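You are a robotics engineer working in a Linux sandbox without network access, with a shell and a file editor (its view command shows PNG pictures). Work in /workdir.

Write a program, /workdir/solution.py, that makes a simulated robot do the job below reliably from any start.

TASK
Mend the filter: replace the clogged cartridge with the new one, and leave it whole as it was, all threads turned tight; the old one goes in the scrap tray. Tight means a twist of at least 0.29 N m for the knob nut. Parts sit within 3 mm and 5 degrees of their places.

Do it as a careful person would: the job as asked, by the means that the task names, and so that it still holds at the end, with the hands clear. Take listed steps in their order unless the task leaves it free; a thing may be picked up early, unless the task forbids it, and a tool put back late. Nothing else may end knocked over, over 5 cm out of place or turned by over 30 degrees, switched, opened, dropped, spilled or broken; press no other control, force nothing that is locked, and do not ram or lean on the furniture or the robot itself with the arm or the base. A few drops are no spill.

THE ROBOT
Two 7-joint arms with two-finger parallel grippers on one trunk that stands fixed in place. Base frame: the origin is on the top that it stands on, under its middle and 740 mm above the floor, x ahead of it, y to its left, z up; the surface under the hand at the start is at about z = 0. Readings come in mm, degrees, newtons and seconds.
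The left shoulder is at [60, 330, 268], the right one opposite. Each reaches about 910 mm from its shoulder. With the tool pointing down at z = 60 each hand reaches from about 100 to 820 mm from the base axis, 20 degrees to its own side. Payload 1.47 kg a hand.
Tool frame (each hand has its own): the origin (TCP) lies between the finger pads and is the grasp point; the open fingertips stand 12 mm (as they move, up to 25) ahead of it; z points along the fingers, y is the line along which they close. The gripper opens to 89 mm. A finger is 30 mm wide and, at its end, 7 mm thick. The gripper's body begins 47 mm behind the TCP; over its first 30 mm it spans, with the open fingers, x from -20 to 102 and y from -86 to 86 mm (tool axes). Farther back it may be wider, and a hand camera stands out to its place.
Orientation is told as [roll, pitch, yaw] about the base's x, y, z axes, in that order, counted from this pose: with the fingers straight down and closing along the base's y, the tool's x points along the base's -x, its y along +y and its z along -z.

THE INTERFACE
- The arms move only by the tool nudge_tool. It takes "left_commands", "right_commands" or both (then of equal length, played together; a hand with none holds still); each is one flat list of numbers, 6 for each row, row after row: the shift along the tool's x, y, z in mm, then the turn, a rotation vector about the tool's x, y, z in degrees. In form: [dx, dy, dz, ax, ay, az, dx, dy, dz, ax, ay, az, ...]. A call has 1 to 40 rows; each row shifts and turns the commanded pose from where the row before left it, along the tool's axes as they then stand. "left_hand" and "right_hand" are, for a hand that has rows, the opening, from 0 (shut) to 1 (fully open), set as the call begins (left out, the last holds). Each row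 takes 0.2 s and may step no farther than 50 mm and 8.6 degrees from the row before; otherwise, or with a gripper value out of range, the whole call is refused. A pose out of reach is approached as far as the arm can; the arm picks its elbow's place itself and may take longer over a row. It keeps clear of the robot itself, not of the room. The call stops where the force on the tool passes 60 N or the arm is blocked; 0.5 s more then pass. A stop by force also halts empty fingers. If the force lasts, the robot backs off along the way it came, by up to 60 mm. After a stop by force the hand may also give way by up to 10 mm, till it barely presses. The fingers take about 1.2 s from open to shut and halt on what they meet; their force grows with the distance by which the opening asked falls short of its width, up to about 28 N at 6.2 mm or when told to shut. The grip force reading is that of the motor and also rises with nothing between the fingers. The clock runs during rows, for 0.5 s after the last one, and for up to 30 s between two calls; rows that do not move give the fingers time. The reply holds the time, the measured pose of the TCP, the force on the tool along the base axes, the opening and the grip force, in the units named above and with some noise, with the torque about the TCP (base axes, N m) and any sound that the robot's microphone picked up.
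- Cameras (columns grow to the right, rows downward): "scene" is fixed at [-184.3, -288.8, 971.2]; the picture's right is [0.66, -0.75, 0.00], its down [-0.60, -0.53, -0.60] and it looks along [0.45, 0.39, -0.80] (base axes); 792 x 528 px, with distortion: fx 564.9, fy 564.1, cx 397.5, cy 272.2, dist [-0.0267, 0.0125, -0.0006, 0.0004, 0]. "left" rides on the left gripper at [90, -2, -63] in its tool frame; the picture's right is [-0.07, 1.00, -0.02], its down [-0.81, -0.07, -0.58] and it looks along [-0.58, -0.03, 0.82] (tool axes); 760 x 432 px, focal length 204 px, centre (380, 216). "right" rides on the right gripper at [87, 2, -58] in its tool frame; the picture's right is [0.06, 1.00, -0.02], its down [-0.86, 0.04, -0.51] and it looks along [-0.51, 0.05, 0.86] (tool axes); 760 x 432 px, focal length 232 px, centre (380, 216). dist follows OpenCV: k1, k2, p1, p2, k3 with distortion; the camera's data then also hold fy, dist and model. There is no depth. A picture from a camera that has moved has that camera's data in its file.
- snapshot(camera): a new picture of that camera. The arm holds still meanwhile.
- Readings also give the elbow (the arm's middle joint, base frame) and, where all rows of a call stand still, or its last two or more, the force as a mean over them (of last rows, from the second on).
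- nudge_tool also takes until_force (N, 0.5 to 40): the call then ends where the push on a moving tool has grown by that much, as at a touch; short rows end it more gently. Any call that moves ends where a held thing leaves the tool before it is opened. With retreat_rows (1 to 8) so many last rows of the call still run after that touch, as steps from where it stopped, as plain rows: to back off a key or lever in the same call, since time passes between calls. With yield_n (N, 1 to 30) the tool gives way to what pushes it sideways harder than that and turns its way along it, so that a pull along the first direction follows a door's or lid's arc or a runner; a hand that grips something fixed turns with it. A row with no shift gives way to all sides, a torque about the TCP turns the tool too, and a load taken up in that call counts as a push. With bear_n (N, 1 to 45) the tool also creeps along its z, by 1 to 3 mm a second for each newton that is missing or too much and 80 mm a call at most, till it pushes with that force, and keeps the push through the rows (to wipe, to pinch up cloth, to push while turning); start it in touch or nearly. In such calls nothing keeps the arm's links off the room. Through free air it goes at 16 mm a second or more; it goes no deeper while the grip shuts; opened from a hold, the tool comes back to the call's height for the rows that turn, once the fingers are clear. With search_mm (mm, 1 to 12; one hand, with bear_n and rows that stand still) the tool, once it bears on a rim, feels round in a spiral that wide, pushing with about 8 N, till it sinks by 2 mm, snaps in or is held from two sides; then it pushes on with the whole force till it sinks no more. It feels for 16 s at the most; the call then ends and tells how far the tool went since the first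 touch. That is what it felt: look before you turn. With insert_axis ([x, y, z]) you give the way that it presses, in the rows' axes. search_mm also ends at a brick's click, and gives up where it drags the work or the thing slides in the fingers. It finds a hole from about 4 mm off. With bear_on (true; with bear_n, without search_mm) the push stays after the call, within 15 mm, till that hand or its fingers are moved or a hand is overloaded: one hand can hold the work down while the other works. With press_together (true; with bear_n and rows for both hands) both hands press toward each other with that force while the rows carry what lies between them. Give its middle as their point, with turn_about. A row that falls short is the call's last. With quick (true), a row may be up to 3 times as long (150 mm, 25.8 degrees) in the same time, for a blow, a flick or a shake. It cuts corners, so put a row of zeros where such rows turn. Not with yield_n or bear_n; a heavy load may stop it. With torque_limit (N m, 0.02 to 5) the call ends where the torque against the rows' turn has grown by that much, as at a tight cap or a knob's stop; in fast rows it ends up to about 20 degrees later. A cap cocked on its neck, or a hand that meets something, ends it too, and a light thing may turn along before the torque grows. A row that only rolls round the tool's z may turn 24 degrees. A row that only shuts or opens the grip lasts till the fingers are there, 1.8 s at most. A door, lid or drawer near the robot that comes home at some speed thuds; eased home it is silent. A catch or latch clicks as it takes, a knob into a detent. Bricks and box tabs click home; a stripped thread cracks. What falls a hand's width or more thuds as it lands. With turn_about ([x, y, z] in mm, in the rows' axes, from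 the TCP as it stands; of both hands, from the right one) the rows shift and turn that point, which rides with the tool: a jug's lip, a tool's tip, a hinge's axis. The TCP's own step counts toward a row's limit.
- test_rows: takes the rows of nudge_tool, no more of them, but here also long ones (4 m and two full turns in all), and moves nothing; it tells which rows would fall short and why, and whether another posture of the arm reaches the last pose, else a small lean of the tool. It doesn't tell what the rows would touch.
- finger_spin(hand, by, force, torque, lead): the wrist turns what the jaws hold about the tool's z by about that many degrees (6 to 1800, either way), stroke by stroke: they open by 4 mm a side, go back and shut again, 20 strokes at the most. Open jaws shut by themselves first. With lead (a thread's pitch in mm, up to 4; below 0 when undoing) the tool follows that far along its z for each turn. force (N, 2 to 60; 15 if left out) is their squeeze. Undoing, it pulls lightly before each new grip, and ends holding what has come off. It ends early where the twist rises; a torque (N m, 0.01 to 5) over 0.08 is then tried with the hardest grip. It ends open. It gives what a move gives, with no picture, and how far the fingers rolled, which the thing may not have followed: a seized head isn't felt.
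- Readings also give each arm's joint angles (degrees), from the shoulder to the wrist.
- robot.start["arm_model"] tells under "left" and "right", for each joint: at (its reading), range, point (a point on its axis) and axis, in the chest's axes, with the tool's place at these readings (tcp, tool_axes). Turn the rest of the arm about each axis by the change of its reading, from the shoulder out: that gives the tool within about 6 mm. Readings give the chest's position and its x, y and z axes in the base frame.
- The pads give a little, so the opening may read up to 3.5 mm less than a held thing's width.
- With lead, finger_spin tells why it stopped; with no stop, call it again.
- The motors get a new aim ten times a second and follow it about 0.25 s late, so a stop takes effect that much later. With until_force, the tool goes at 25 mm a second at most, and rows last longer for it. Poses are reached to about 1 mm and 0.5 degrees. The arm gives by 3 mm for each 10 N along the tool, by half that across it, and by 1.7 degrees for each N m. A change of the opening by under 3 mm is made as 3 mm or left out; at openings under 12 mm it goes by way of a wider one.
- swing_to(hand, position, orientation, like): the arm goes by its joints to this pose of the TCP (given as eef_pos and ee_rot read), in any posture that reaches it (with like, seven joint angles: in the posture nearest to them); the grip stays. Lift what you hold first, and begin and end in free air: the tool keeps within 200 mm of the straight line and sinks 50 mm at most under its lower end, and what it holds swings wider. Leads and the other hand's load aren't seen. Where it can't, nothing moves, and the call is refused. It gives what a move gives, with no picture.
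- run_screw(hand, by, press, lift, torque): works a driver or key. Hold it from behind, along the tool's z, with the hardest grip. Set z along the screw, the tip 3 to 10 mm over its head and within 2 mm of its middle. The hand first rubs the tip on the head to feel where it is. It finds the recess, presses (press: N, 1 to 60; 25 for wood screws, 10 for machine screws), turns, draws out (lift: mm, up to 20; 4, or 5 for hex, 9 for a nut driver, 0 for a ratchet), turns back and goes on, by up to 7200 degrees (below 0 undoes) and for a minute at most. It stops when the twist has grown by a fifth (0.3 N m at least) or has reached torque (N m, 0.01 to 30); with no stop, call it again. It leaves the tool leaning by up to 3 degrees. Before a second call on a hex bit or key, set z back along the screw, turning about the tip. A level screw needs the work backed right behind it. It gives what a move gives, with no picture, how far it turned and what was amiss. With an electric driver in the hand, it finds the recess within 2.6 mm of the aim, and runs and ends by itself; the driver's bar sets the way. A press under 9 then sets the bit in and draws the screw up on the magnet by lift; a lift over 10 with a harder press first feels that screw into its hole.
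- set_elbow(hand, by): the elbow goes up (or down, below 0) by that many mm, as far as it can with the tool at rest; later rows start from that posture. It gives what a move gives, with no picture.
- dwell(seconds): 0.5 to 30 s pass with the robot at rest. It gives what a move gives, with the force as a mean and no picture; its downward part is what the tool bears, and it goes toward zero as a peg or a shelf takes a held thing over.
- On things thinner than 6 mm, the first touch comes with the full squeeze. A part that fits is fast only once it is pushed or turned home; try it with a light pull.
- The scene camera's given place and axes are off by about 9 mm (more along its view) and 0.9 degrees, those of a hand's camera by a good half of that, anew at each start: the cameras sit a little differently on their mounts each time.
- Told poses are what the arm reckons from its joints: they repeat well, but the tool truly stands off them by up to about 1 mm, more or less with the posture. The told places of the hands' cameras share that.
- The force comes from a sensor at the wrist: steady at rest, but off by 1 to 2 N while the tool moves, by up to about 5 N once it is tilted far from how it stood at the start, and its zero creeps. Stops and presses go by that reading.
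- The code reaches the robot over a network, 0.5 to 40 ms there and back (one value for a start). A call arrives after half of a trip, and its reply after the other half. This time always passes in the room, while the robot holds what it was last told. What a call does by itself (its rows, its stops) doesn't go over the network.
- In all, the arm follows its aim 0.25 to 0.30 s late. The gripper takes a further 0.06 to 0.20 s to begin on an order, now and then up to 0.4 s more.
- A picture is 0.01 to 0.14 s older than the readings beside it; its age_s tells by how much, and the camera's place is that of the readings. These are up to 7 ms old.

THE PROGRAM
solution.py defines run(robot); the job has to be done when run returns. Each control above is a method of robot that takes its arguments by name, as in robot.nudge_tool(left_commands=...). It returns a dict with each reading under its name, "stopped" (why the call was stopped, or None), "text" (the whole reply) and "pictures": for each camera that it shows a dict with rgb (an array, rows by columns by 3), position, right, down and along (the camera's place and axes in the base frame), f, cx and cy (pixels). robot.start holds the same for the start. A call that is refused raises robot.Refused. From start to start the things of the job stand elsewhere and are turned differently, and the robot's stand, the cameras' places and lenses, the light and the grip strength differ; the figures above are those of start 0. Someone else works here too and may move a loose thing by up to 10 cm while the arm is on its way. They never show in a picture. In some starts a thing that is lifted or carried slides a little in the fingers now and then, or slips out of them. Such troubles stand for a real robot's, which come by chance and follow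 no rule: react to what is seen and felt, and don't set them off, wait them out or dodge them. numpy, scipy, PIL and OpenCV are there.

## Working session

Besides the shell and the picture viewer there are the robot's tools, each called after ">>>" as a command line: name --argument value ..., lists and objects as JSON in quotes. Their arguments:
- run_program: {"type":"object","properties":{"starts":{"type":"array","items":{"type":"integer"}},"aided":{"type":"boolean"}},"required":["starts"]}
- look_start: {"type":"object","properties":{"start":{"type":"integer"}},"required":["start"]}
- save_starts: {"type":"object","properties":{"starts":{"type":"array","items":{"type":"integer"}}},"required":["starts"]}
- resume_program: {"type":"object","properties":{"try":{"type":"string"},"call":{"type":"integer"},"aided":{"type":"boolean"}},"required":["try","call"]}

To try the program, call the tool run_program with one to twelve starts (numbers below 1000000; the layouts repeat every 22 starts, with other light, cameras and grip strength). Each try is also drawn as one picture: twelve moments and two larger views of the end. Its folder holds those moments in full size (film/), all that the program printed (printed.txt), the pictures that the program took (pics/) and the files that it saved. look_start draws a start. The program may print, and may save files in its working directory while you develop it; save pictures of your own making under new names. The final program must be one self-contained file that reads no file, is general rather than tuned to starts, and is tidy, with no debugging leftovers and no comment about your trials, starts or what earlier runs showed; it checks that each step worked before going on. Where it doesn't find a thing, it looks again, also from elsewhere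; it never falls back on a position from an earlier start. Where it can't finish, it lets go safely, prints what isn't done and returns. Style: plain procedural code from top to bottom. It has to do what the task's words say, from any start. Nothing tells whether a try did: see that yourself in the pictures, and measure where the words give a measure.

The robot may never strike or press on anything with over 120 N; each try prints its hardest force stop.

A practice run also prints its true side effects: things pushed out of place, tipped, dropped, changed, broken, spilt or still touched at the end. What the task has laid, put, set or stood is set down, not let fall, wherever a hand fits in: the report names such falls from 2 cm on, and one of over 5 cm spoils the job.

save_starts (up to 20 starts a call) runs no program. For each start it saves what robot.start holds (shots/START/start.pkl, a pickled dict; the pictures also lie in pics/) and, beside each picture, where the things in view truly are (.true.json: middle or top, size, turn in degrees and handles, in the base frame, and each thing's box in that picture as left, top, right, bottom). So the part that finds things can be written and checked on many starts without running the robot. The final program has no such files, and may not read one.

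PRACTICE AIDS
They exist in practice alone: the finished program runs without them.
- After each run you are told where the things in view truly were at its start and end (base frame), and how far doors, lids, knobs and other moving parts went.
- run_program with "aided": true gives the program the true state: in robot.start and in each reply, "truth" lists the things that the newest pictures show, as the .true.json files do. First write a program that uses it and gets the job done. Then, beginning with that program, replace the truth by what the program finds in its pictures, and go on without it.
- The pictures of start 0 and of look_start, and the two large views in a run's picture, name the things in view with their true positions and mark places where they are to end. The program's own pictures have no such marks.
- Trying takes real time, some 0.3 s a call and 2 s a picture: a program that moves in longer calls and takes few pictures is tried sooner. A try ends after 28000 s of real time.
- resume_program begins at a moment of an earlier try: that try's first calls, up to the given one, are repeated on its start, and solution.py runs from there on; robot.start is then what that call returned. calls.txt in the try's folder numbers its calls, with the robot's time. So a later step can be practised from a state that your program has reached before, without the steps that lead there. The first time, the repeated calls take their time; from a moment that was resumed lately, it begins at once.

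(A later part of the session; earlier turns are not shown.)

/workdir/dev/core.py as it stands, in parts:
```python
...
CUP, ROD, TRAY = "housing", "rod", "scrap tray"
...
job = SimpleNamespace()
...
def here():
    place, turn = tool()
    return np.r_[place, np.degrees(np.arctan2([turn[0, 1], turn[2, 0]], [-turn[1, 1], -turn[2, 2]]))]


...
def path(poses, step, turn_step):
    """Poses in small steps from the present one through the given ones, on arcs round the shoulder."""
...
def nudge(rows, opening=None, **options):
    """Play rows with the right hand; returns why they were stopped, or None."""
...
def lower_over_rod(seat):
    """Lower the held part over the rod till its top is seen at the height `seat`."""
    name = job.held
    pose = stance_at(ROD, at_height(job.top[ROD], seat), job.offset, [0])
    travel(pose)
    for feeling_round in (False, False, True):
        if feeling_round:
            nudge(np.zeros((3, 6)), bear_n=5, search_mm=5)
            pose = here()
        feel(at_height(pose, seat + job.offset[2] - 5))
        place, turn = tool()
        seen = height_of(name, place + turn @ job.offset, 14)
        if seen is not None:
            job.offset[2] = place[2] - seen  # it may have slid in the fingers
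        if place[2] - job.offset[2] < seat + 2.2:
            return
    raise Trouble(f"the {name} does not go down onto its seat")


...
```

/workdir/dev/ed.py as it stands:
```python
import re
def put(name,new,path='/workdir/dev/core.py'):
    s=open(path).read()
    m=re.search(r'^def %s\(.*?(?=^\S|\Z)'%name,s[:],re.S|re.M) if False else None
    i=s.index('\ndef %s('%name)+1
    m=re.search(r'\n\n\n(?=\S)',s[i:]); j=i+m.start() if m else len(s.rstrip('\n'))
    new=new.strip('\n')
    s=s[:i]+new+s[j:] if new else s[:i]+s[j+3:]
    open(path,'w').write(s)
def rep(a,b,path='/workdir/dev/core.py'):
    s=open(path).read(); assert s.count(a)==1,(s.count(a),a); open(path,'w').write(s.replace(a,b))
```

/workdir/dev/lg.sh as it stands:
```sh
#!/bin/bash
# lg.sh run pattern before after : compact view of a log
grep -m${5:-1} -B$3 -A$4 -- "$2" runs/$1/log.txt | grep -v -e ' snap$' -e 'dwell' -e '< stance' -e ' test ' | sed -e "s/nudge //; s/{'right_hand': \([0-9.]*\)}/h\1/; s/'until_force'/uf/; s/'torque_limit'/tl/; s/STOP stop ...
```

```bash
cd /workdir; grep -n "MOVED filter housing\|^> \(fit\|remove\|scrap\|recover\)\|^!\|tighten" runs/022_start38/log.txt | cut -c1-170; W=190 dev/lg.sh 022_start38 '> screw_down' 12 75 1
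```

```text
72:> remove_nut
156:> remove_cover
179:! set_down Trouble('the cover slipped out of the fingers')
180:! remove_cover Trouble('the cover slipped out of the fingers')
181:> recover
221:> remove_cover
222:> scrap_old
259:> fit_new
325:> fit_cover
362:> fit_nut
396:  MOVED filter housing [357.0 -17.0 77.0] -86.0 -> [354.0 -21.0 77.0] -87.0 tilt 0 seen at #257
454:< tighten -> 0.47 
458:! fit_nut Trouble('the knob nut does not sit on the cover')
459:> recover
472:> fit_nut
492:  MOVED filter housing [354.0 -21.0 77.0] -90.0 -> [353.0 -21.0 77.0] -97.0 tilt 0 seen at #333
498:< tighten -> 0.49 
< height_of nut [357.4 -16.6 179.2] 14 -> 179.20  TRUE [358.0 -16.0 179.0] 
#255 t383 [357.1 -16.6 183.4] rot[-0.1 -0.2 -133.7] F[-1.3 -3.2 0.3] Tz0.01 o43.6 {uf: 4} IN [0.4 -0.5 17.4]  yaw -44.0 STOP 2 force
< height_of nut [357.2 -16.5 178.6] 14 -> 179.30  TRUE [357.0 -16.0 178.0] 
MOVED filter housing [357.0 -17.0 77.0] -86.0 -> [354.0 -21.0 77.0] -87.0  seen at #257
MOVED new [357.0 -17.0 67.0] 85.0 -> [354.0 -21.0 67.0] 85.0  seen at #257
MOVED filter cover [357.0 -17.0 107.0] -69.0 -> [354.0 -21.0 107.0] -69.0  seen at #257
#257 t397 [353.5 -22.2 179.4] rot[-0.3 -0.1 -133.8] F[-0.2 0.4 0.4] Tz0.01 o43.6 {'bear_n': 5, 'search_mm': 5} IN [-0.2 -0.4 17.4]  yaw -44.0 STOP 3 it sank and bears again, or is held fro |
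#258 t398 [353.6 -22.2 179.4] rot[-0.3 -0.1 -133.8] F[-0.4 -0.3 0.8] Tz0.01 o43.6 {uf: 4} IN [-0.2 -0.5 17.4]  yaw -44.0 STOP 2 force
< height_of nut [353.7 -22.1 175.3] 14 -> 174.90  TRUE [353.0 -22.0 174.0] 
> screw_down
< stroke_range -> [-120.0 120.0] 
#262 t400 [353.6 -20.9 179.1] rot[-0.2 0.0 106.4] F[0.7 3.1 -1.1] Tz0.03 o43.6 {tl: 0.15} IN [0.2 -0.3 18.1]  yaw -164.0
#263 t402 [354.4 -22.9 178.7] rot[-0.2 0.0 106.4] F[-0.2 -0.1 -0.2] Tz0.01 o56.4 h0.63
#264 t405 [354.0 -22.3 178.4] rot[0.0 -0.1 -13.7] F[-0.1 -0.3 -0.1] Tz0.00 o56.4 
#265 t407 [354.2 -21.7 178.8] rot[0.2 -0.1 -13.7] F[0.3 3.0 0.0] Tz-0.04 o43.6 h0.0 IN [0.2 -0.4 17.8]  yaw -164.0
#266 t410 [354.1 -21.4 177.9] rot[0.0 -0.2 106.1] F[-0.1 2.6 1.8] Tz0.03 o43.6 {tl: 0.15} IN [0.6 0.3 17.9]  yaw -45.0
#267 t412 [354.2 -22.4 176.8] rot[0.0 -0.2 106.1] F[-0.3 0.1 0.0] Tz0.01 o56.4 h0.63
#268 t414 [354.1 -22.0 177.1] rot[0.2 -0.1 -13.2] F[-0.2 0.0 -0.1] Tz0.01 o56.4 
#269 t416 [354.0 -21.9 177.3] rot[0.2 -0.2 -13.4] F[0.3 2.8 0.0] Tz-0.02 o43.6 h0.0 IN [0.0 -0.2 17.3]  yaw -45.0
#270 t420 [354.4 -21.8 176.5] rot[0.0 -0.2 106.3] F[0.2 2.6 -0.1] Tz0.03 o43.6 {tl: 0.15} IN [0.1 0.4 16.5]  yaw 75.0
#271 t421 [354.3 -23.0 176.7] rot[0.0 -0.2 106.2] F[0.0 -0.2 0.1] Tz0.01 o56.4 h0.63
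#272 t424 [354.1 -22.6 176.6] rot[0.0 0.0 -13.7] F[-0.5 0.1 -0.3] Tz0.01 o56.4 
#273 t426 [354.4 -21.8 176.8] rot[0.1 0.0 -13.6] F[0.1 2.8 -0.1] Tz-0.02 o43.6 h0.0 IN [0.3 -0.3 16.8]  yaw 75.0
#274 t428 [354.0 -21.6 175.8] rot[-0.1 0.0 105.9] F[-0.4 2.8 1.8] Tz0.03 o43.6 {tl: 0.15} IN [0.4 0.1 16.8]  yaw -165.0
#275 t430 [354.0 -22.7 174.8] rot[-0.1 0.0 105.8] F[-0.2 -0.2 0.0] Tz0.01 o56.4 h0.63
#276 t432 [354.3 -22.6 175.0] rot[0.1 -0.1 -13.4] F[-0.2 0.2 -0.3] Tz0.01 o56.4 
#277 t434 [354.3 -21.8 175.2] rot[0.2 -0.1 -13.3] F[0.2 3.1 -0.2] Tz-0.01 o43.6 h0.0 IN [0.3 -0.3 16.2]  yaw -166.0
#278 t437 [354.1 -21.0 174.3] rot[0.1 -0.1 106.1] F[0.2 3.1 -0.1] Tz0.04 o43.6 {tl: 0.15} IN [1.0 0.3 16.3]  yaw -46.0
#279 t438 [354.0 -22.3 174.4] rot[0.1 -0.1 106.0] F[0.0 -0.4 0.0] Tz0.01 o56.4 h0.63
#280 t441 [353.9 -22.6 174.3] rot[0.2 -0.1 -13.3] F[-0.5 -0.4 -0.3] Tz0.00 o56.4 
#281 t443 [354.3 -21.9 174.6] rot[0.3 -0.2 -13.3] F[0.2 2.9 -0.2] Tz-0.01 o43.6 h0.0 IN [0.3 -0.3 16.6]  yaw -46.0
#282 t446 [354.2 -21.6 173.7] rot[0.0 -0.2 105.9] F[-0.5 2.6 2.2] Tz0.04 o43.6 {tl: 0.15} IN [0.4 0.3 16.7]  yaw 73.0
#283 t446 [354.1 -22.6 172.6] rot[0.0 -0.2 106.3] F[-0.2 0.5 -0.3] Tz0.01 o56.4 h0.63
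#284 t449 [354.1 -22.7 172.7] rot[0.0 0.1 -13.7] F[0.0 -0.1 -0.1] Tz0.01 o56.4 
#285 t451 [354.2 -21.7 173.0] rot[0.1 0.1 -13.5] F[0.4 2.9 -0.1] Tz0.00 o43.2 h0.0 IN [0.1 -0.4 16.0]  yaw 73.0
#286 t454 [354.0 -21.7 172.1] rot[0.1 0.1 106.2] F[0.8 2.5 0.1] Tz0.04 o43.2 {tl: 0.15} IN [0.3 0.1 16.1]  yaw -167.0
#287 t455 [354.3 -22.8 171.9] rot[0.1 0.1 106.2] F[0.0 -0.1 -0.1] Tz0.00 o56.0 h0.63
#288 t458 [354.2 -22.6 171.9] rot[0.3 0.1 -13.6] F[0.0 -0.2 0.0] Tz0.00 o56.0 
#289 t460 [354.2 -21.9 172.3] rot[0.3 0.1 -13.7] F[0.3 2.7 -0.3] Tz-0.02 o43.6 h0.0 IN [0.1 -0.2 16.3]  yaw -167.0
#290 t463 [354.1 -21.7 171.3] rot[0.2 0.0 105.7] F[-0.1 2.9 1.8] Tz0.04 o43.6 {tl: 0.15} IN [0.3 0.1 16.3]  yaw -48.0
#291 t464 [354.0 -22.2 170.8] rot[-0.3 0.1 106.2] F[-0.3 -0.3 -0.1] Tz0.00 o56.4 h0.63
#292 t467 [354.4 -22.1 171.0] rot[0.3 0.0 -13.6] F[0.0 -0.1 -0.1] Tz0.01 o56.4 
#293 t469 [354.5 -22.0 171.1] rot[0.3 0.0 -13.7] F[-0.2 -0.2 0.0] Tz0.01 o43.2 h0.0 IN [0.5 -0.2 16.1]  yaw -48.0
#294 t472 [354.0 -21.4 170.5] rot[0.2 0.0 106.0] F[-0.2 2.3 2.5] Tz0.02 o43.2 {tl: 0.15} IN [0.6 0.1 15.5]  yaw 72.0
#295 t473 [354.1 -22.6 169.3] rot[0.2 0.0 106.0] F[-0.3 -0.1 -0.1] Tz0.01 o56.0 h0.63
#296 t476 [354.4 -22.2 170.3] rot[0.2 -0.1 -13.5] F[-0.1 -0.4 0.1] Tz0.00 o56.0 
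#297 t478 [354.7 -22.2 169.4] rot[0.3 -0.1 -13.6] F[0.0 0.0 0.0] Tz0.00 o43.2 h0.0 IN [0.8 -0.0 14.4]  yaw 72.0
#298 t481 [353.9 -21.3 168.5] rot[0.1 -0.1 106.2] F[0.4 2.6 -0.2] Tz0.02 o43.2 {tl: 0.15} IN [0.7 0.1 14.5]  yaw -168.0
#299 t482 [354.0 -22.4 168.6] rot[0.1 -0.1 106.2] F[-0.1 0.0 -0.4] Tz0.00 o56.0 h0.63
#300 t485 [354.0 -22.3 168.4] rot[0.3 0.0 -13.2] F[-0.3 0.2 -0.3] Tz0.01 o56.0 
#301 t486 [354.1 -22.0 168.5] rot[0.4 -0.1 -13.4] F[-0.1 0.3 -0.1] Tz0.02 o43.2 h0.0 IN [0.1 -0.1 14.5]  yaw -169.0
#302 t489 [353.6 -22.3 167.8] rot[0.3 0.0 133.9] F[0.6 0.1 -0.2] Tz-0.16 o43.2 {tl: 0.15} IN [-0.6 0.1 14.8]  yaw -21.0 STOP 11 the torque grew by the amount asked; t
#303 t490 [353.7 -22.2 167.6] rot[0.4 -0.1 132.1] F[-4.8 -5.0 5.3] Tz0.13 o43.2 {'bear_n': 6} IN [-0.6 0.3 14.6]  yaw -23.0
#304 t491 [353.7 -22.2 167.4] rot[0.3 -0.2 129.3] F[-5.1 -3.2 8.2] Tz0.31 o43.2 {'bear_n': 6} IN [-0.5 0.3 14.4]  yaw -26.0
#305 t492 [353.9 -21.7 167.0] rot[0.3 -0.2 126.3] F[0.1 0.3 4.9] Tz0.41 o43.2 {'bear_n': 6} IN [-0.2 0.8 14.0]  yaw -28.0
#306 t493 [354.2 -21.5 166.8] rot[0.4 -0.2 123.5] F[0.2 -1.9 1.3] Tz0.22 o43.2 {'bear_n': 6} IN [0.4 0.3 13.8]  yaw -31.0
#307 t494 [354.3 -21.5 166.6] rot[0.4 -0.2 120.2] F[-4.0 -4.2 5.4] Tz0.42 o43.2 {'bear_n': 6} IN [-0.5 -0.1 13.6]  yaw -34.0
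#308 t495 [354.3 -21.5 166.4] rot[0.3 -0.2 117.5] F[-5.8 -1.9 9.9] Tz0.49 o43.2 {'bear_n': 6} IN [-0.5 -0.0 13.4]  yaw -36.0
#309 t496 [354.3 -21.5 166.1] rot[0.4 -0.2 114.9] F[-1.0 -0.8 3.8] Tz0.37 o43.2 {'bear_n': 6} IN [-0.5 -0.0 13.1]  yaw -38.0
#310 t497 [354.3 -21.4 165.8] rot[0.4 -0.2 111.9] F[0.7 1.3 2.7] Tz0.61 o43.2 {'bear_n': 6} IN [-0.4 0.0 12.8]  yaw -41.0
< tighten -> 0.47 
#311 t499 [354.1 -21.5 165.7] rot[0.4 -0.1 111.9] F[-0.2 -0.2 -0.3] Tz0.01 o56.0 h0.63 IN [-0.9 0.7 12.7]  yaw -41.0
< height_of nut [357.8 -16.8 165.5] 8 -> None  TRUE [353.0 -21.0 165.0] 
! fit_nut Trouble('the nut does not sit on the cover')
> recover
> release
#313 t500 [354.1 -21.5 165.7] rot[0.4 -0.1 111.9] F[-0.3 -0.3 -0.1] Tz0.01 o76.0 h0.85
#314 t501 [353.7 -21.7 203.6] rot[-0.1 0.0 110.8] F[0.0 0.1 -0.2] Tz0.01 o76.0 
> find_again nut
#315 t502 [353.8 -21.7 203.6] rot[-0.1 0.0 110.8] F[-0.2 0.1 -0.1] Tz0.01 o88.8 h1.0
#316 t504 [354.1 -22.4 399.8] rot[-0.1 0.1 110.7] F[-0.2 -0.2 -0.2] Tz0.01 o88.8 
#317 t506 swing [279.8 -189.8 399.5] rot[0.0 10.0 179.9] F[0.1 -0.2 0.1] Tz0.01 o88.8 {'hand': 'right'}
#319 t508 [301.2 -76.0 209.6] rot[-0.2 7.8 -133.4] F[0.0 -0.1 -0.2] Tz0.02 o88.8 
< find nut [357.8 -16.8 166.2] 0 -> [354.0 -21.1 166.2]  TRUE [353.0 -21.0 165.0] 
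< find_again nut -> None  top [354.0 -21.1 166.2] TRUE [353.0 -21.0 165.0] 
> fit_nut
> grip nut
> locate nut
#322 t509 [298.0 -81.5 209.8] rot[0.1 8.3 -133.5] F[0.1 -0.1 0.0] Tz0.01 o88.8 
< find nut [354.0 -21.1 166.2] 130 -> [354.1 -21.5 166.2]  TRUE [353.0 -21.0 165.0] 
```

```bash
cd /workdir; for s in 37 39 40 41 42 43 44 45 46 47 48; do echo == $s; grep -n "MOVED filter housing\|tighten" runs/022_start$s/log.txt | cut -c1-170; done
```

```text
== 37
389:< tighten -> 0.46 
== 39
374:< tighten -> 0.46 
== 40
353:  MOVED filter housing [280.0 -55.0 66.0] -84.0 -> [277.0 -55.0 66.0] -83.0 tilt 0 seen at #231
395:< tighten -> 0.53 
== 41
385:< tighten -> 0.52 
== 42
356:< tighten -> 0.46 
== 43
360:< tighten -> 0.45 
== 44
351:  MOVED filter housing [164.0 70.0 74.0] -74.0 -> [164.0 70.0 74.0] -76.0 tilt 0 seen at #242
354:< tighten -> 0.46 
== 45
393:< tighten -> 0.45 
== 46
370:< tighten -> 0.46 
== 47
498:< tighten -> 0.43 
== 48
397:< tighten -> 0.48 
```

```bash
cd /workdir; W=200 dev/lg.sh 022_start38 '> fit_nut' 0 34 1; echo; W=200 dev/lg.sh 022_start40 '> lower_over_rod knob' 6 14 1; echo; W=200 dev/lg.sh 022_start38 'find_again nut -> None\|find_again knob nut -> None' 0 40 1
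```

```text
> fit_nut
> grip nut
> locate nut
#238 t360 [253.2 106.7 209.9] rot[0.2 7.7 -113.9] F[0.1 0.0 0.0] Tz0.01 o51.6 
< find nut [285.8 179.9 21.2] 130 -> [283.9 179.0 21.2]  TRUE [284.0 179.0 21.0] 
< locate nut -> pic  top [283.9 179.0 21.2] TRUE [284.0 179.0 21.0] 
#241 t362 [284.5 179.0 206.0] rot[-0.3 0.1 -114.0] F[0.0 0.0 -0.2] Tz0.01 o65.6 h0.74
#242 t368 [284.1 178.4 61.1] rot[0.1 0.2 -113.5] F[-0.4 -0.3 0.1] Tz0.01 o65.6 {uf: 8}
< height_of nut [283.9 179.0 21.2] 12 -> 21.90  TRUE [284.0 179.0 21.0] 
#244 t370 [282.6 179.5 26.9] rot[0.1 0.2 -114.0] F[0.0 -0.4 0.1] Tz0.01 o65.6 {uf: 4}
< height_of nut [283.9 179.0 21.9] 3 -> 22.10  TRUE [284.0 179.0 21.0] 
#246 t373 [282.7 179.3 26.9] rot[-0.1 0.1 -114.0] F[-0.2 -0.3 0.4] Tz0.00 o43.6 h0.0
< grip nut -> None  top [283.9 179.0 22.1] TRUE [282.0 180.0 21.0] 
> locate cover
#248 t375 [282.6 179.0 209.9] rot[0.0 0.0 -113.9] F[-0.4 0.0 -0.4] Tz0.00 o43.6  IN [0.7 -1.0 17.9]  yaw -24.0
#249 t377 [301.8 -76.8 213.4] rot[0.2 7.8 -133.5] F[-0.1 0.0 -0.4] Tz0.01 o43.6  IN [0.4 0.3 17.6] tilt 8 yaw -44.0
< find cover [358.1 -17.6 141.7] 130 -> [357.9 -17.0 141.7]  TRUE [358.0 -17.0 141.0] 
< locate cover -> pic  top [357.9 -17.0 141.7] TRUE [358.0 -17.0 141.0] 
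> lower_over_rod 175.00
#252 t379 [357.0 -17.1 210.6] rot[0.1 0.1 -133.7] F[-0.4 -0.4 -0.5] Tz0.01 o43.6  IN [0.8 -0.8 17.6]  yaw -44.0
#253 t382 [357.3 -16.7 184.0] rot[0.1 0.1 -133.8] F[-1.2 -2.4 0.3] Tz-0.01 o43.6 {uf: 4} IN [1.0 -0.0 18.0]  yaw -44.0 STOP 9 force
< height_of nut [357.4 -16.6 179.2] 14 -> 179.20  TRUE [358.0 -16.0 179.0] 
#255 t383 [357.1 -16.6 183.4] rot[-0.1 -0.2 -133.7] F[-1.3 -3.2 0.3] Tz0.01 o43.6 {uf: 4} IN [0.4 -0.5 17.4]  yaw -44.0 STOP 2 force
< height_of nut [357.2 -16.5 178.6] 14 -> 179.30  TRUE [357.0 -16.0 178.0] 
MOVED filter housing [357.0 -17.0 77.0] -86.0 -> [354.0 -21.0 77.0] -87.0  seen at #257


< find_again nut -> None  top [354.0 -21.1 166.2] TRUE [353.0 -21.0 165.0] 
> fit_nut
> grip nut
> locate nut
#322 t509 [298.0 -81.5 209.8] rot[0.1 8.3 -133.5] F[0.1 -0.1 0.0] Tz0.01 o88.8 
< find nut [354.0 -21.1 166.2] 130 -> [354.1 -21.5 166.2]  TRUE [353.0 -21.0 165.0] 
< locate nut -> pic  top [354.1 -21.5 166.2] TRUE [353.0 -21.0 165.0] 
#325 t511 [354.3 -22.0 206.3] rot[0.1 0.0 -133.8] F[-0.1 -0.2 -0.3] Tz0.01 o66.0 h0.74
#326 t513 [354.2 -21.1 206.4] rot[0.1 0.1 -133.8] F[-0.3 0.1 -0.2] Tz0.01 o66.0 {uf: 8}
< height_of nut [354.1 -21.5 166.2] 12 -> 166.60  TRUE [353.0 -21.0 165.0] 
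#328 t515 [354.4 -20.8 171.2] rot[0.1 -0.1 -133.3] F[-0.2 0.1 0.0] Tz0.01 o66.0 {uf: 4}
< height_of nut [354.1 -21.5 166.6] 3 -> 166.70  TRUE [353.0 -21.0 165.0] 
#330 t517 [354.4 -20.6 171.2] rot[0.1 0.0 -133.3] F[1.7 0.0 -0.1] Tz-0.36 o43.6 h0.0
< grip nut -> None  top [354.1 -21.5 166.7] TRUE [354.0 -21.0 165.0] 
> screw_down
< stroke_range -> [-120.0 120.0] 
MOVED filter housing [354.0 -21.0 77.0] -90.0 -> [353.0 -21.0 77.0] -97.0  seen at #333
#333 t518 [354.4 -20.7 171.1] rot[0.0 -0.1 -134.3] F[-1.8 1.4 -0.1] Tz0.08 o43.6 {tl: 0.15} IN [-1.2 -0.8 18.1]  yaw -42.0 STOP 2 the torque grew by the amount asked; th
#334 t519 [354.6 -20.6 171.1] rot[0.1 0.0 -135.7] F[-2.4 -3.8 7.9] Tz0.54 o43.6 {'bear_n': 6} IN [-0.7 -0.2 18.1]  yaw -43.0
#335 t520 [354.6 -20.6 171.0] rot[0.1 0.0 -138.5] F[-1.8 -2.1 5.8] Tz0.23 o43.6 {'bear_n': 6} IN [-0.7 -0.1 18.0]  yaw -46.0
#336 t521 [354.7 -20.6 171.0] rot[0.2 0.0 -141.4] F[-2.5 -2.4 6.4] Tz0.74 o43.6 {'bear_n': 6} IN [-0.8 -0.2 18.0]  yaw -49.0
#337 t522 [354.8 -20.6 171.0] rot[0.3 0.0 -144.4] F[-0.9 -3.6 5.4] Tz0.47 o43.6 {'bear_n': 6} IN [-0.9 -0.2 18.0]  yaw -51.0
< tighten -> 0.49 
#338 t524 [354.8 -20.4 170.9] rot[0.3 0.0 -144.6] F[-0.2 0.2 -0.2] Tz0.01 o56.4 h0.63 IN [-1.0 -0.1 17.9]  yaw -52.0
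< height_of nut [354.1 -21.5 165.5] 8 -> 166.40  TRUE [354.0 -21.0 165.0] 
> release
#340 t525 [354.8 -20.4 170.9] rot[0.3 0.0 -144.6] F[-0.3 0.0 -0.3] Tz0.01 o76.4 h0.86
#341 t526 [354.4 -21.1 203.2] rot[-0.2 0.3 -145.5] F[-0.1 0.1 -0.2] Tz0.00 o76.4 
> check_standing nut
< find nut [354.1 -20.9 166.4] 0 -> [354.3 -21.3 166.4]  TRUE [354.0 -21.0 165.0] 
#343 t528 [280.9 -189.6 401.1] rot[0.1 9.6 179.7] F[0.1 0.1 -0.1] Tz-0.01 o76.4 
```

```bash
cd /workdir; grep -n "search_mm" runs/02[012]_start*/log.txt | cut -c1-200; sed -n 343,358p runs/022_start40/log.txt | cut -c1-220
```

```text
runs/020_start25/log.txt:623:  #418 t582 nudge [275.7 -112.0 138.1] rot[0.0 -0.3 -135.2] F[-0.1 0.1 2.5] Tz0.00 o29.5 {'bear_n': 5, 'search_mm': 5} INHAND [-0.3 0.9 40.1] tilt 0 yaw -10.0 | the right 
runs/020_start26/log.txt:810:  #541 t789 nudge [248.8 -28.4 140.8] rot[0.0 -0.1 -122.0] F[-0.4 -1.0 0.4] Tz0.02 o31.2 {'bear_n': 5, 'search_mm': 5} INHAND [-0.3 0.5 40.8] tilt 0 yaw -86.0 STOP stopped
runs/020_start29/log.txt:689:  #455 t709 nudge [263.8 54.4 152.1] rot[0.3 0.2 -118.9] F[-0.2 0.1 -0.1] Tz0.00 o31.2 {'bear_n': 5, 'search_mm': 5} INHAND [-0.4 0.1 44.1] tilt 0 yaw -85.0 STOP stopped i
runs/021_start22/log.txt:365:  #239 t331 nudge [163.7 69.7 143.5] rot[-0.2 0.0 -104.6] F[-0.1 -0.4 0.9] Tz0.01 o29.2 {'bear_n': 5, 'search_mm': 5} INHAND [-0.6 0.6 41.5] tilt 0 yaw -71.0 STOP stopped 
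runs/021_start22/log.txt:472:  #305 t410 nudge [163.0 66.8 183.2] rot[-0.4 -0.8 -104.6] F[-0.2 0.7 0.3] Tz0.02 o40.4 {'bear_n': 5, 'search_mm': 5} INHAND [-0.4 0.4 29.2] tilt 20 yaw 130.0 STOP stopped
runs/021_start27/log.txt:891:  #562 t865 nudge [347.1 94.9 172.7] rot[0.1 -0.4 -124.0] F[-0.3 0.1 0.5] Tz-0.01 o42.1 {'bear_n': 5, 'search_mm': 5} INHAND [1.5 0.1 16.7] tilt 0 yaw 140.0 STOP stopped i
runs/021_start29/log.txt:516:  #336 t524 nudge [265.1 55.1 151.4] rot[0.1 0.4 -118.1] F[-0.4 0.1 0.1] Tz-0.02 o31.5 {'bear_n': 5, 'search_mm': 5} INHAND [-0.4 -0.1 43.4] tilt 0 yaw -99.0 STOP stopped 
runs/021_start33/log.txt:728:  #479 t690 nudge [203.0 42.2 140.1] rot[-0.1 -0.4 -110.3] F[-7.9 -6.5 6.9] Tz-0.11 o29.9 {'bear_n': 5, 'search_mm': 5} INHAND [-0.2 -0.8 41.1] tilt 0 yaw 6.0 | the right 
runs/021_start34/log.txt:269:  #176 t267 nudge [221.9 -37.5 107.3] rot[-0.2 0.6 -118.7] F[-0.3 0.2 0.2] Tz0.00 o52.1 {'bear_n': 5, 'search_mm': 5} INHAND [-0.9 0.5 48.3] tilt 0 yaw -33.0 STOP stopped 
runs/022_start37/log.txt:332:  #219 t333 nudge [264.2 20.4 174.8] rot[-0.1 0.0 -120.5] F[0.4 0.8 0.6] Tz0.00 o43.9 {'bear_n': 5, 'search_mm': 5} INHAND [0.4 -0.4 16.8] tilt 0 yaw -60.0 STOP stopped in
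runs/022_start38/log.txt:399:  #257 t397 nudge [353.5 -22.2 179.4] rot[-0.3 -0.1 -133.8] F[-0.2 0.4 0.4] Tz0.01 o43.6 {'bear_n': 5, 'search_mm': 5} INHAND [-0.2 -0.4 17.4] tilt 0 yaw -44.0 STOP stoppe
runs/022_start40/log.txt:306:  #201 t313 nudge [279.4 -53.8 137.6] rot[0.1 0.3 -128.1] F[-0.2 -0.2 0.4] Tz0.00 o30.4 {'bear_n': 5, 'search_mm': 5} INHAND [-0.6 -0.3 42.6] tilt 0 yaw -86.0 STOP stopped
runs/022_start45/log.txt:307:  #197 t285 nudge [212.9 128.0 141.0] rot[-0.1 0.3 -108.2] F[-0.6 -0.6 0.4] Tz0.02 o29.2 {'bear_n': 5, 'search_mm': 5} INHAND [0.8 -0.1 40.0] tilt 0 yaw -120.0 STOP stoppe
runs/022_start46/log.txt:245:  #166 t266 nudge [242.1 -21.1 107.1] rot[0.2 0.1 -120.6] F[-0.3 0.4 0.6] Tz0.00 o53.3 {'bear_n': 5, 'search_mm': 5} INHAND [-1.4 -0.7 47.1] tilt 1 yaw -148.0 STOP stopped
runs/022_start47/log.txt:414:  #279 t459 nudge [279.3 -111.6 138.5] rot[0.1 -0.2 -135.3] F[1.5 -0.5 0.5] Tz0.00 o29.7 {'bear_n': 5, 'search_mm': 5} INHAND [-1.1 -0.7 40.5] tilt 0 yaw -144.0 STOP stopp
runs/022_start48/log.txt:303:  #200 t311 nudge [248.7 -29.5 141.7] rot[0.1 -0.1 -122.1] F[-0.5 0.1 0.6] Tz-0.01 o31.5 {'bear_n': 5, 'search_mm': 5} INHAND [1.5 -0.6 41.7] tilt 0 yaw -83.0 STOP stopped
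  #222 t336 nudge [278.7 -54.7 196.2] rot[-0.1 0.2 -128.4] F[0.0 -0.1 0.1] Tz0.00 o41.6  INHAND [1.3 0.6 16.2] tilt 0 yaw 96.0
  #223 t339 nudge [278.2 -55.5 163.5] rot[-0.1 0.1 -128.4] F[0.0 0.4 0.1] Tz-0.02 o41.6 {'until_force': 4} INHAND [0.9 0.3 16.5] tilt 0 yaw 96.0 STOP stopped in row 10 (right hand): the force on the tool changed by as mu
  #224 snap
< height_of knob nut [278.6 -54.9 158.9] 14 -> 158.88  TRUE [279.0 -55.0 159.0] tilt 0
> screw_down
< stroke_range -> [-120.0 120.0] 
  #227 t341 nudge [279.1 -54.4 163.1] rot[0.0 0.0 111.5] F[2.6 2.5 -2.0] Tz0.03 o41.6 {'torque_limit': 0.15} INHAND [0.9 -0.6 16.1] tilt 0 yaw -24.0
  #228 t342 nudge [279.1 -54.4 163.0] rot[0.0 0.0 111.2] F[-0.6 -0.7 0.1] Tz0.00 o54.0 {'right_hand': 0.61}
  #229 t345 nudge [277.5 -55.3 163.0] rot[-0.1 0.1 -8.0] F[-0.1 0.0 -0.2] Tz0.00 o54.0 
  #230 t347 nudge [277.7 -54.9 163.3] rot[0.0 0.1 -7.8] F[0.0 3.1 0.0] Tz0.00 o41.6 {'right_hand': 0.0} INHAND [-2.3 0.2 16.3] tilt 0 yaw -25.0
  MOVED filter housing [280.0 -55.0 66.0] -84.0 -> [277.0 -55.0 66.0] -83.0 tilt 0 seen at #231
  #231 t350 nudge [278.1 -56.5 162.4] rot[0.0 0.0 111.4] F[1.0 -2.1 0.6] Tz0.02 o41.6 {'torque_limit': 0.15} INHAND [-1.8 0.5 16.4] tilt 0 yaw 95.0
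  #232 t351 nudge [277.4 -55.8 162.0] rot[0.0 0.0 111.3] F[-0.1 -0.5 -0.1] Tz0.00 o54.0 {'right_hand': 0.61}
  #233 t354 nudge [277.5 -55.9 162.0] rot[-0.3 0.3 -8.2] F[-0.4 -0.5 -0.1] Tz0.00 o54.0 
  #234 t356 nudge [278.1 -54.9 162.5] rot[-0.2 0.3 -8.2] F[-0.6 2.0 1.6] Tz-0.02 o41.6 {'right_hand': 0.0} INHAND [1.0 -0.2 16.5] tilt 0 yaw 95.0
  #235 t358 nudge [276.8 -54.7 161.9] rot[-0.2 0.0 111.0] F[-2.8 3.9 1.3] Tz0.02 o41.6 {'torque_limit': 0.15} INHAND [0.4 -0.0 16.9] tilt 0 yaw -146.0
```

```bash
cd /workdir; python3 - <<'E'
import sys; sys.path.insert(0,'dev')
from ed import *
rep('''            nudge(np.zeros((3, 6)), bear_n=5, search_mm=5)
            pose = here()
''','''            nudge(np.zeros((3, 6)), bear_n=5, search_mm=5)
            job.top[ROD][:2] += (here() - pose)[:2]
            pose = here()
''')
E
cat dev/core.py dev/wrap.py > solution.py; for s in 40 45 46 47 48; do W=200 dev/lg.sh 022_start$s 'search_mm' 5 3 1; echo; done
```

```text
< height_of cover [278.4 -54.0 164.2] 14 -> 163.43  TRUE [278.0 -54.0 164.0] tilt 1
#199 t307 [278.5 -53.1 173.4] rot[0.0 0.1 -128.0] F[0.6 -1.0 -0.7] Tz0.00 o30.4 {uf: 4} IN [-1.1 0.2 42.4] tilt 1 yaw -86.0 STOP 2 force
< height_of cover [278.1 -53.7 163.8] 14 -> 163.93  TRUE [278.0 -54.0 164.0] tilt 1
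#201 t313 [279.4 -53.8 137.6] rot[0.1 0.3 -128.1] F[-0.2 -0.2 0.4] Tz0.00 o30.4 {'bear_n': 5, 'search_mm': 5} IN [-0.6 -0.3 42.6]  yaw -86.0 STOP 3 it sank and bears again, or is held fro | the right 
#202 t314 [279.4 -53.8 137.6] rot[0.1 0.3 -128.1] F[-0.5 -1.0 0.9] Tz-0.01 o30.4 {uf: 4} IN [-0.6 -0.3 42.6]  yaw -86.0 STOP 2 force
< height_of cover [279.0 -54.3 128.1] 14 -> 127.03  TRUE [279.0 -54.0 128.0] 

< height_of cover [213.8 128.8 166.7] 14 -> 166.73  TRUE [214.0 129.0 168.0] 
#195 t281 [213.4 128.4 156.6] rot[0.1 0.1 -108.2] F[-0.4 -0.5 0.1] Tz0.01 o29.2 {uf: 4} IN [0.4 -0.6 39.6]  yaw -120.0 STOP 7 force
< height_of cover [213.5 128.8 148.0] 14 -> 148.03  TRUE [213.0 129.0 149.0] 
#197 t285 [212.9 128.0 141.0] rot[-0.1 0.3 -108.2] F[-0.6 -0.6 0.4] Tz0.02 o29.2 {'bear_n': 5, 'search_mm': 5} IN [0.8 -0.1 40.0]  yaw -120.0 STOP 3 it sank and bears again, or is held fro | the right
#198 t286 [213.0 128.1 141.0] rot[-0.1 0.4 -108.3] F[0.0 -0.2 0.6] Tz0.03 o29.2 {uf: 4} IN [0.6 -0.2 40.0]  yaw -120.0 STOP 2 force
< height_of cover [213.1 128.5 132.4] 14 -> 132.54  TRUE [213.0 129.0 133.0] 

< height_of new [240.8 -23.5 108.6] 14 -> 109.61  TRUE [241.0 -23.0 110.0] tilt 1
#164 t263 [241.7 -22.6 114.1] rot[-0.1 0.1 -120.6] F[0.0 0.0 0.3] Tz-0.01 o53.3 {uf: 4} IN [-0.8 -0.3 47.1] tilt 1 yaw -148.0 STOP 2 force
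< height_of new [241.0 -23.8 110.1] 14 -> 110.11  TRUE [241.0 -23.0 111.0] tilt 1
#166 t266 [242.1 -21.1 107.1] rot[0.2 0.1 -120.6] F[-0.3 0.4 0.6] Tz0.00 o53.3 {'bear_n': 5, 'search_mm': 5} IN [-1.4 -0.7 47.1] tilt 1 yaw -148.0 STOP 3 it sank and bears again, or is held fro | the 
#167 t267 [242.3 -20.9 107.1] rot[0.2 0.2 -120.6] F[-0.4 0.5 0.4] Tz0.00 o53.3 {uf: 4} IN [-1.3 0.1 47.1]  yaw -148.0 STOP 2 force
< height_of new [241.6 -22.1 103.1] 14 -> 103.10  TRUE [242.0 -22.0 104.0] 

< height_of cover [280.3 -112.1 145.5] 14 -> 145.57  TRUE [280.0 -112.0 146.0] 
#277 t443 [280.6 -111.2 153.4] rot[0.2 0.0 -135.2] F[1.7 1.1 -0.9] Tz-0.01 o29.7 {uf: 4} IN [-1.0 0.0 41.4]  yaw -143.0 STOP 3 force
< height_of cover [280.1 -111.8 144.7] 14 -> 144.77  TRUE [280.0 -112.0 145.0] 
#279 t459 [279.3 -111.6 138.5] rot[0.1 -0.2 -135.3] F[1.5 -0.5 0.5] Tz0.00 o29.7 {'bear_n': 5, 'search_mm': 5} IN [-1.1 -0.7 40.5]  yaw -144.0 STOP 3 it sank and bears again, or is held fro | the righ
#280 t460 [279.6 -111.1 138.5] rot[0.1 -0.2 -135.3] F[1.4 0.0 0.8] Tz0.01 o29.7 {uf: 4} IN [-0.9 0.1 40.5]  yaw -144.0 STOP 2 force
< height_of cover [279.0 -111.7 129.9] 14 -> 129.87  TRUE [279.0 -112.0 130.0] 

< height_of cover [248.8 -30.6 171.2] 14 -> None  TRUE [249.0 -30.0 172.0] tilt 1
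#198 t305 [248.1 -31.6 179.3] rot[0.3 0.2 -122.2] F[-0.1 0.7 0.0] Tz-0.01 o31.5 {uf: 4} IN [1.7 -0.3 41.3] tilt 1 yaw -83.0 STOP 3 force
< height_of cover [248.8 -30.6 171.1] 14 -> 170.85  TRUE [249.0 -30.0 172.0] tilt 1
#200 t311 [248.7 -29.5 141.7] rot[0.1 -0.1 -122.1] F[-0.5 0.1 0.6] Tz-0.01 o31.5 {'bear_n': 5, 'search_mm': 5} IN [1.5 -0.6 41.7]  yaw -83.0 STOP 3 it sank and bears again, or is held fro | the right 
#201 t312 [248.7 -29.3 141.7] rot[0.1 0.0 -122.1] F[-0.3 0.5 0.5] Tz0.00 o31.5 {uf: 4} IN [1.8 0.3 41.7]  yaw -83.0 STOP 2 force
< height_of cover [249.4 -28.3 133.2] 14 -> 133.25  TRUE [250.0 -28.0 134.0] 
```

>>> run_program --starts '[49,50,51,52,53,54,55,56,57,58,59,60]' --aided true

```text
start 49: the program ran to its end; ended at 414 s after 262 calls; force stops 0; side effects: none; picture: runs/023_start49/film.png
truly, at the start (base frame, mm): filter housing middle [348.0, 96.0, 74.0], turned -147.0 degrees; new cartridge middle [191.0, 145.0, 40.0], turned -68.0 degrees; filter cover middle [348.0, 96.0, 104.0], turned -147.0 degrees; knob nut middle [348.0, 96.0, 149.0], turned -172.0 degrees; clogged cartridge middle [348.0, 96.0, 65.0], turned -147.0 degrees; tray top [302.0, -153.0, 2.0], turned -87.0 degrees; scrap tray middle [302.0, -153.0, 15.0], turned -87.0 degrees; leaflet middle [592.0, 378.0, 130.0], turned -77.0 degrees
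truly, at the end (base frame, mm): filter housing middle [348.0, 96.0, 74.0], turned -147.0 degrees; new cartridge middle [348.0, 96.0, 65.0], turned -87.0 degrees; filter cover middle [348.0, 95.0, 104.0], turned -147.0 degrees; knob nut middle [348.0, 96.0, 148.0], turned -168.0 degrees; clogged cartridge middle [304.0, -152.0, 44.0], turned -168.0 degrees; tray top [302.0, -153.0, 2.0], turned -87.0 degrees; scrap tray middle [302.0, -153.0, 15.0], turned -87.0 degrees
The filter is mended.
t 413.5 calls 262 scale 0.961 table -0.9

start 50: the program ran to its end; ended at 1178 s after 841 calls; force stops 0; side effects: none; picture: runs/023_start50/film.png
truly, at the start (base frame, mm): filter housing middle [301.0, -112.0, 71.0], turned -35.0 degrees; new cartridge middle [222.0, 76.0, 36.0], turned -3.0 degrees; filter cover middle [301.0, -112.0, 100.0], turned -35.0 degrees; knob nut middle [301.0, -112.0, 144.0], turned -35.0 degrees; clogged cartridge middle [301.0, -112.0, 61.0], turned -35.0 degrees; tray top [251.0, -337.0, -2.0], turned -88.0 degrees; leaflet middle [565.0, 128.0, 127.0], turned -90.0 degrees; scrap tray middle [251.0, -337.0, 11.0], turned -88.0 degrees
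truly, at the end (base frame, mm): filter housing middle [301.0, -112.0, 71.0], turned -35.0 degrees; new cartridge middle [301.0, -112.0, 61.0], turned 33.0 degrees; filter cover middle [301.0, -113.0, 100.0], turned -36.0 degrees; knob nut middle [301.0, -112.0, 144.0], turned -2.0 degrees; clogged cartridge middle [252.0, -336.0, 40.0], turned -79.0 degrees; tray top [251.0, -337.0, -2.0], turned -88.0 degrees; scrap tray middle [251.0, -337.0, 11.0], turned -88.0 degrees
Trying to take the knob nut off: the knob nut slipped out of the fingers.
Trying to fit the new cartridge: the new cartridge slipped out of the fingers.
Trying to fit the new cartridge: the new cartridge cannot be stood up.
Trying to fit the new cartridge: the new cartridge slipped out of the fingers.
The filter is mended.
t 1178.1 calls 841 scale 0.952 table -5.2

start 51: the program ran to its end; ended at 405 s after 261 calls; force stops 0; side effects: none; picture: runs/023_start51/film.png
truly, at the start (base frame, mm): filter housing middle [265.0, 54.0, 78.0], turned -85.0 degrees; new cartridge middle [389.0, 252.0, 42.0], turned 170.0 degrees; filter cover middle [265.0, 54.0, 108.0], turned -85.0 degrees; knob nut middle [265.0, 54.0, 154.0], turned -85.0 degrees; clogged cartridge middle [265.0, 54.0, 68.0], turned -85.0 degrees; tray top [278.0, -274.0, 3.0], turned -80.0 degrees; scrap tray middle [278.0, -274.0, 16.0], turned -80.0 degrees; leaflet middle [591.0, 139.0, 131.0], turned -78.0 degrees
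truly, at the end (base frame, mm): filter housing middle [263.0, 53.0, 78.0], turned -89.0 degrees; new cartridge middle [263.0, 54.0, 68.0], turned 168.0 degrees; filter cover middle [263.0, 53.0, 108.0], turned -89.0 degrees; knob nut middle [263.0, 53.0, 154.0], turned -119.0 degrees; clogged cartridge middle [276.0, -275.0, 46.0], turned -133.0 degrees; tray top [278.0, -274.0, 3.0], turned -80.0 degrees; scrap tray middle [278.0, -274.0, 16.0], turned -80.0 degrees
The filter is mended.
t 405.4 calls 261 scale 0.991 table -0.5

start 52: the program ran to its end; ended at 366 s after 241 calls; force stops 0; side effects: none; picture: runs/023_start52/film.png
truly, at the start (base frame, mm): filter housing middle [191.0, 73.0, 71.0], turned -79.0 degrees; new cartridge middle [222.0, 220.0, 37.0], turned 20.0 degrees; filter cover middle [191.0, 73.0, 100.0], turned -79.0 degrees; knob nut middle [191.0, 73.0, 146.0], turned 54.0 degrees; clogged cartridge middle [191.0, 73.0, 61.0], turned -79.0 degrees; tray top [285.0, -188.0, -1.0], turned -86.0 degrees; leaflet middle [464.0, 414.0, 127.0], turned -64.0 degrees; scrap tray middle [285.0, -188.0, 13.0], turned -86.0 degrees
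truly, at the end (base frame, mm): filter housing middle [191.0, 74.0, 71.0], turned -79.0 degrees; new cartridge middle [191.0, 73.0, 61.0], turned 19.0 degrees; filter cover middle [192.0, 74.0, 100.0], turned -76.0 degrees; knob nut middle [191.0, 74.0, 144.0], turned -59.0 degrees; clogged cartridge middle [286.0, -187.0, 41.0], turned -119.0 degrees; tray top [285.0, -188.0, -1.0], turned -86.0 degrees; scrap tray middle [285.0, -188.0, 13.0], turned -86.0 degrees
The filter is mended.
t 365.6 calls 241 scale 0.955 table -3.8

start 53: the program ran to its end; ended at 410 s after 264 calls; force stops 0; side effects: none; picture: runs/023_start53/film.png
truly, at the start (base frame, mm): filter housing middle [302.0, 32.0, 68.0], turned -75.0 degrees; new cartridge middle [414.0, 144.0, 35.0], turned 95.0 degrees; filter cover middle [302.0, 32.0, 96.0], turned -75.0 degrees; knob nut middle [302.0, 32.0, 140.0], turned -115.0 degrees; clogged cartridge middle [302.0, 32.0, 59.0], turned -75.0 degrees; tray top [290.0, -207.0, -2.0], turned -112.0 degrees; scrap tray middle [290.0, -207.0, 12.0], turned -112.0 degrees; leaflet middle [627.0, 164.0, 127.0], turned -87.0 degrees
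truly, at the end (base frame, mm): filter housing middle [302.0, 33.0, 68.0], turned -75.0 degrees; new cartridge middle [302.0, 32.0, 59.0], turned 98.0 degrees; filter cover middle [302.0, 33.0, 96.0], turned -75.0 degrees; knob nut middle [302.0, 33.0, 139.0], turned -81.0 degrees; clogged cartridge middle [290.0, -207.0, 39.0], turned -103.0 degrees; tray top [290.0, -207.0, -2.0], turned -112.0 degrees; scrap tray middle [290.0, -207.0, 13.0], turned -112.0 degrees
The filter is mended.
t 409.9 calls 264 scale 0.927 table -4.9

start 54: the program ran to its end; ended at 410 s after 268 calls; force stops 0; side effects: none; picture: runs/023_start54/film.png
truly, at the start (base frame, mm): filter housing middle [325.0, 36.0, 70.0], turned -43.0 degrees; new cartridge middle [90.0, 198.0, 35.0], turned -14.0 degrees; filter cover middle [325.0, 36.0, 99.0], turned -43.0 degrees; knob nut middle [325.0, 36.0, 144.0], turned -108.0 degrees; clogged cartridge middle [325.0, 36.0, 60.0], turned -43.0 degrees; tray top [283.0, -186.0, -3.0], turned -100.0 degrees; leaflet middle [559.0, 225.0, 126.0], turned -79.0 degrees; scrap tray middle [283.0, -186.0, 12.0], turned -100.0 degrees
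truly, at the end (base frame, mm): filter housing middle [325.0, 34.0, 70.0], turned -43.0 degrees; new cartridge middle [325.0, 35.0, 60.0], turned 73.0 degrees; filter cover middle [325.0, 35.0, 99.0], turned -44.0 degrees; knob nut middle [325.0, 34.0, 143.0], turned -176.0 degrees; clogged cartridge middle [284.0, -187.0, 40.0], turned -63.0 degrees; tray top [283.0, -186.0, -3.0], turned -100.0 degrees; scrap tray middle [283.0, -186.0, 12.0], turned -100.0 degrees
The filter is mended.
t 409.9 calls 268 scale 0.964 table -6.8

start 55: the program ran to its end; ended at 399 s after 252 calls; force stops 0; side effects: none; picture: runs/023_start55/film.png
truly, at the start (base frame, mm): filter housing middle [202.0, 42.0, 70.0], turned 5.0 degrees; new cartridge middle [222.0, 277.0, 36.0], turned -87.0 degrees; filter cover middle [202.0, 42.0, 99.0], turned 5.0 degrees; knob nut middle [202.0, 42.0, 145.0], turned -5.0 degrees; clogged cartridge middle [202.0, 42.0, 60.0], turned 5.0 degrees; tray top [210.0, -211.0, -2.0], turned -104.0 degrees; leaflet middle [545.0, 238.0, 127.0], turned -87.0 degrees; scrap tray middle [210.0, -211.0, 13.0], turned -104.0 degrees
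truly, at the end (base frame, mm): filter housing middle [202.0, 42.0, 70.0], turned 5.0 degrees; new cartridge middle [202.0, 42.0, 60.0], turned -48.0 degrees; filter cover middle [202.0, 43.0, 99.0], turned 5.0 degrees; knob nut middle [202.0, 42.0, 143.0], turned -105.0 degrees; clogged cartridge middle [210.0, -210.0, 40.0], turned -25.0 degrees; tray top [210.0, -211.0, -2.0], turned -104.0 degrees; scrap tray middle [210.0, -211.0, 13.0], turned -104.0 degrees
The filter is mended.
t 398.6 calls 252 scale 0.955 table -4.8

start 56: the program ran to its end; ended at 373 s after 243 calls; force stops 0; side effects: none; picture: runs/023_start56/film.png
truly, at the start (base frame, mm): filter housing middle [222.0, -39.0, 69.0], turned -76.0 degrees; new cartridge middle [295.0, 301.0, 34.0], turned -24.0 degrees; filter cover middle [222.0, -39.0, 98.0], turned -76.0 degrees; knob nut middle [222.0, -39.0, 145.0], turned 8.0 degrees; clogged cartridge middle [222.0, -39.0, 59.0], turned -76.0 degrees; tray top [266.0, -310.0, -5.0], turned -93.0 degrees; leaflet middle [554.0, 230.0, 124.0], turned -70.0 degrees; scrap tray middle [266.0, -310.0, 8.0], turned -93.0 degrees
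truly, at the end (base frame, mm): filter housing middle [222.0, -39.0, 69.0], turned -76.0 degrees; new cartridge middle [222.0, -39.0, 59.0], turned -33.0 degrees; filter cover middle [222.0, -39.0, 98.0], turned -75.0 degrees; knob nut middle [222.0, -39.0, 143.0], turned -7.0 degrees; clogged cartridge middle [267.0, -312.0, 38.0], turned -132.0 degrees; tray top [266.0, -310.0, -5.0], turned -93.0 degrees; scrap tray middle [266.0, -310.0, 8.0], turned -93.0 degrees
The filter is mended.
t 373.4 calls 243 scale 0.964 table -5.5

start 57: the program ran to its end; ended at 405 s after 261 calls; force stops 0; side effects: none; picture: runs/023_start57/film.png
truly, at the start (base frame, mm): filter housing middle [336.0, -8.0, 73.0], turned -34.0 degrees; new cartridge middle [295.0, 158.0, 38.0], turned 95.0 degrees; filter cover middle [336.0, -8.0, 104.0], turned -34.0 degrees; knob nut middle [336.0, -8.0, 150.0], turned 92.0 degrees; clogged cartridge middle [336.0, -8.0, 63.0], turned -34.0 degrees; tray top [262.0, -283.0, -2.0], turned -101.0 degrees; leaflet middle [624.0, 168.0, 127.0], turned -91.0 degrees; scrap tray middle [262.0, -283.0, 10.0], turned -101.0 degrees
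truly, at the end (base frame, mm): filter housing middle [335.0, -9.0, 73.0], turned -35.0 degrees; new cartridge middle [335.0, -9.0, 63.0], turned 79.0 degrees; filter cover middle [335.0, -9.0, 104.0], turned -36.0 degrees; knob nut middle [335.0, -9.0, 150.0], turned -19.0 degrees; clogged cartridge middle [262.0, -282.0, 41.0], turned -70.0 degrees; tray top [262.0, -283.0, -2.0], turned -101.0 degrees; scrap tray middle [262.0, -283.0, 10.0], turned -101.0 degrees
The filter is mended.
t 404.5 calls 261 scale 1.000 table -6.5

start 58: the program ran to its end; ended at 430 s after 270 calls; force stops 0; side effects: none; picture: runs/023_start58/film.png
truly, at the start (base frame, mm): filter housing middle [291.0, 0.0, 76.0], turned -93.0 degrees; new cartridge middle [352.0, 202.0, 40.0], turned 96.0 degrees; filter cover middle [291.0, 0.0, 107.0], turned -93.0 degrees; knob nut middle [291.0, 0.0, 155.0], turned 130.0 degrees; clogged cartridge middle [291.0, 0.0, 66.0], turned -93.0 degrees; tray top [304.0, -220.0, -1.0], turned -89.0 degrees; leaflet middle [555.0, 172.0, 127.0], turned -94.0 degrees; scrap tray middle [304.0, -220.0, 12.0], turned -89.0 degrees
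truly, at the end (base frame, mm): filter housing middle [290.0, 0.0, 76.0], turned -94.0 degrees; new cartridge middle [290.0, 0.0, 66.0], turned 90.0 degrees; filter cover middle [290.0, 0.0, 107.0], turned -93.0 degrees; knob nut middle [290.0, 0.0, 155.0], turned -125.0 degrees; clogged cartridge middle [304.0, -218.0, 44.0], turned -124.0 degrees; tray top [305.0, -220.0, -1.0], turned -89.0 degrees; scrap tray middle [305.0, -220.0, 12.0], turned -89.0 degrees
The filter is mended.
t 429.7 calls 270 scale 1.027 table -4.8

start 59: the program ran to its end; ended at 499 s after 311 calls; force stops 0; side effects: none; picture: runs/023_start59/film.png
truly, at the start (base frame, mm): filter housing middle [264.0, 20.0, 72.0], turned -102.0 degrees; new cartridge middle [223.0, 180.0, 36.0], turned -74.0 degrees; filter cover middle [264.0, 20.0, 103.0], turned -102.0 degrees; knob nut middle [264.0, 20.0, 149.0], turned -102.0 degrees; clogged cartridge middle [264.0, 20.0, 62.0], turned -102.0 degrees; tray top [265.0, -259.0, -4.0], turned -85.0 degrees; leaflet middle [404.0, 395.0, 124.0], turned -83.0 degrees; scrap tray middle [265.0, -259.0, 9.0], turned -85.0 degrees
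truly, at the end (base frame, mm): filter housing middle [264.0, 20.0, 72.0], turned -102.0 degrees; new cartridge middle [264.0, 20.0, 62.0], turned -84.0 degrees; filter cover middle [265.0, 20.0, 103.0], turned -18.0 degrees; knob nut middle [264.0, 20.0, 149.0], turned -50.0 degrees; clogged cartridge middle [267.0, -259.0, 40.0], turned -143.0 degrees; tray top [265.0, -259.0, -4.0], turned -85.0 degrees; scrap tray middle [265.0, -259.0, 9.0], turned -85.0 degrees
Trying to put the cover back: the cover slipped out of the fingers.
The filter is mended.
t 498.7 calls 311 scale 1.009 table -7.6

start 60: the program ran to its end; ended at 427 s after 270 calls; force stops 0; side effects: none; picture: runs/023_start60/film.png
truly, at the start (base frame, mm): filter housing middle [357.0, -17.0, 77.0], turned -86.0 degrees; new cartridge middle [176.0, 252.0, 41.0], turned 35.0 degrees; filter cover middle [357.0, -17.0, 107.0], turned -86.0 degrees; knob nut middle [357.0, -17.0, 153.0], turned -86.0 degrees; clogged cartridge middle [357.0, -17.0, 67.0], turned -86.0 degrees; tray top [318.0, -242.0, 1.0], turned -81.0 degrees; leaflet middle [542.0, 172.0, 130.0], turned -73.0 degrees; scrap tray middle [318.0, -242.0, 16.0], turned -81.0 degrees
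truly, at the end (base frame, mm): filter housing middle [357.0, -17.0, 77.0], turned -86.0 degrees; new cartridge middle [357.0, -17.0, 67.0], turned 78.0 degrees; filter cover middle [358.0, -17.0, 107.0], turned -82.0 degrees; knob nut middle [357.0, -17.0, 153.0], turned -32.0 degrees; clogged cartridge middle [319.0, -242.0, 45.0], turned -113.0 degrees; tray top [318.0, -242.0, 1.0], turned -81.0 degrees; scrap tray middle [318.0, -242.0, 16.0], turned -81.0 degrees
The filter is mended.
t 427.2 calls 270 scale 1.002 table -3.5
```

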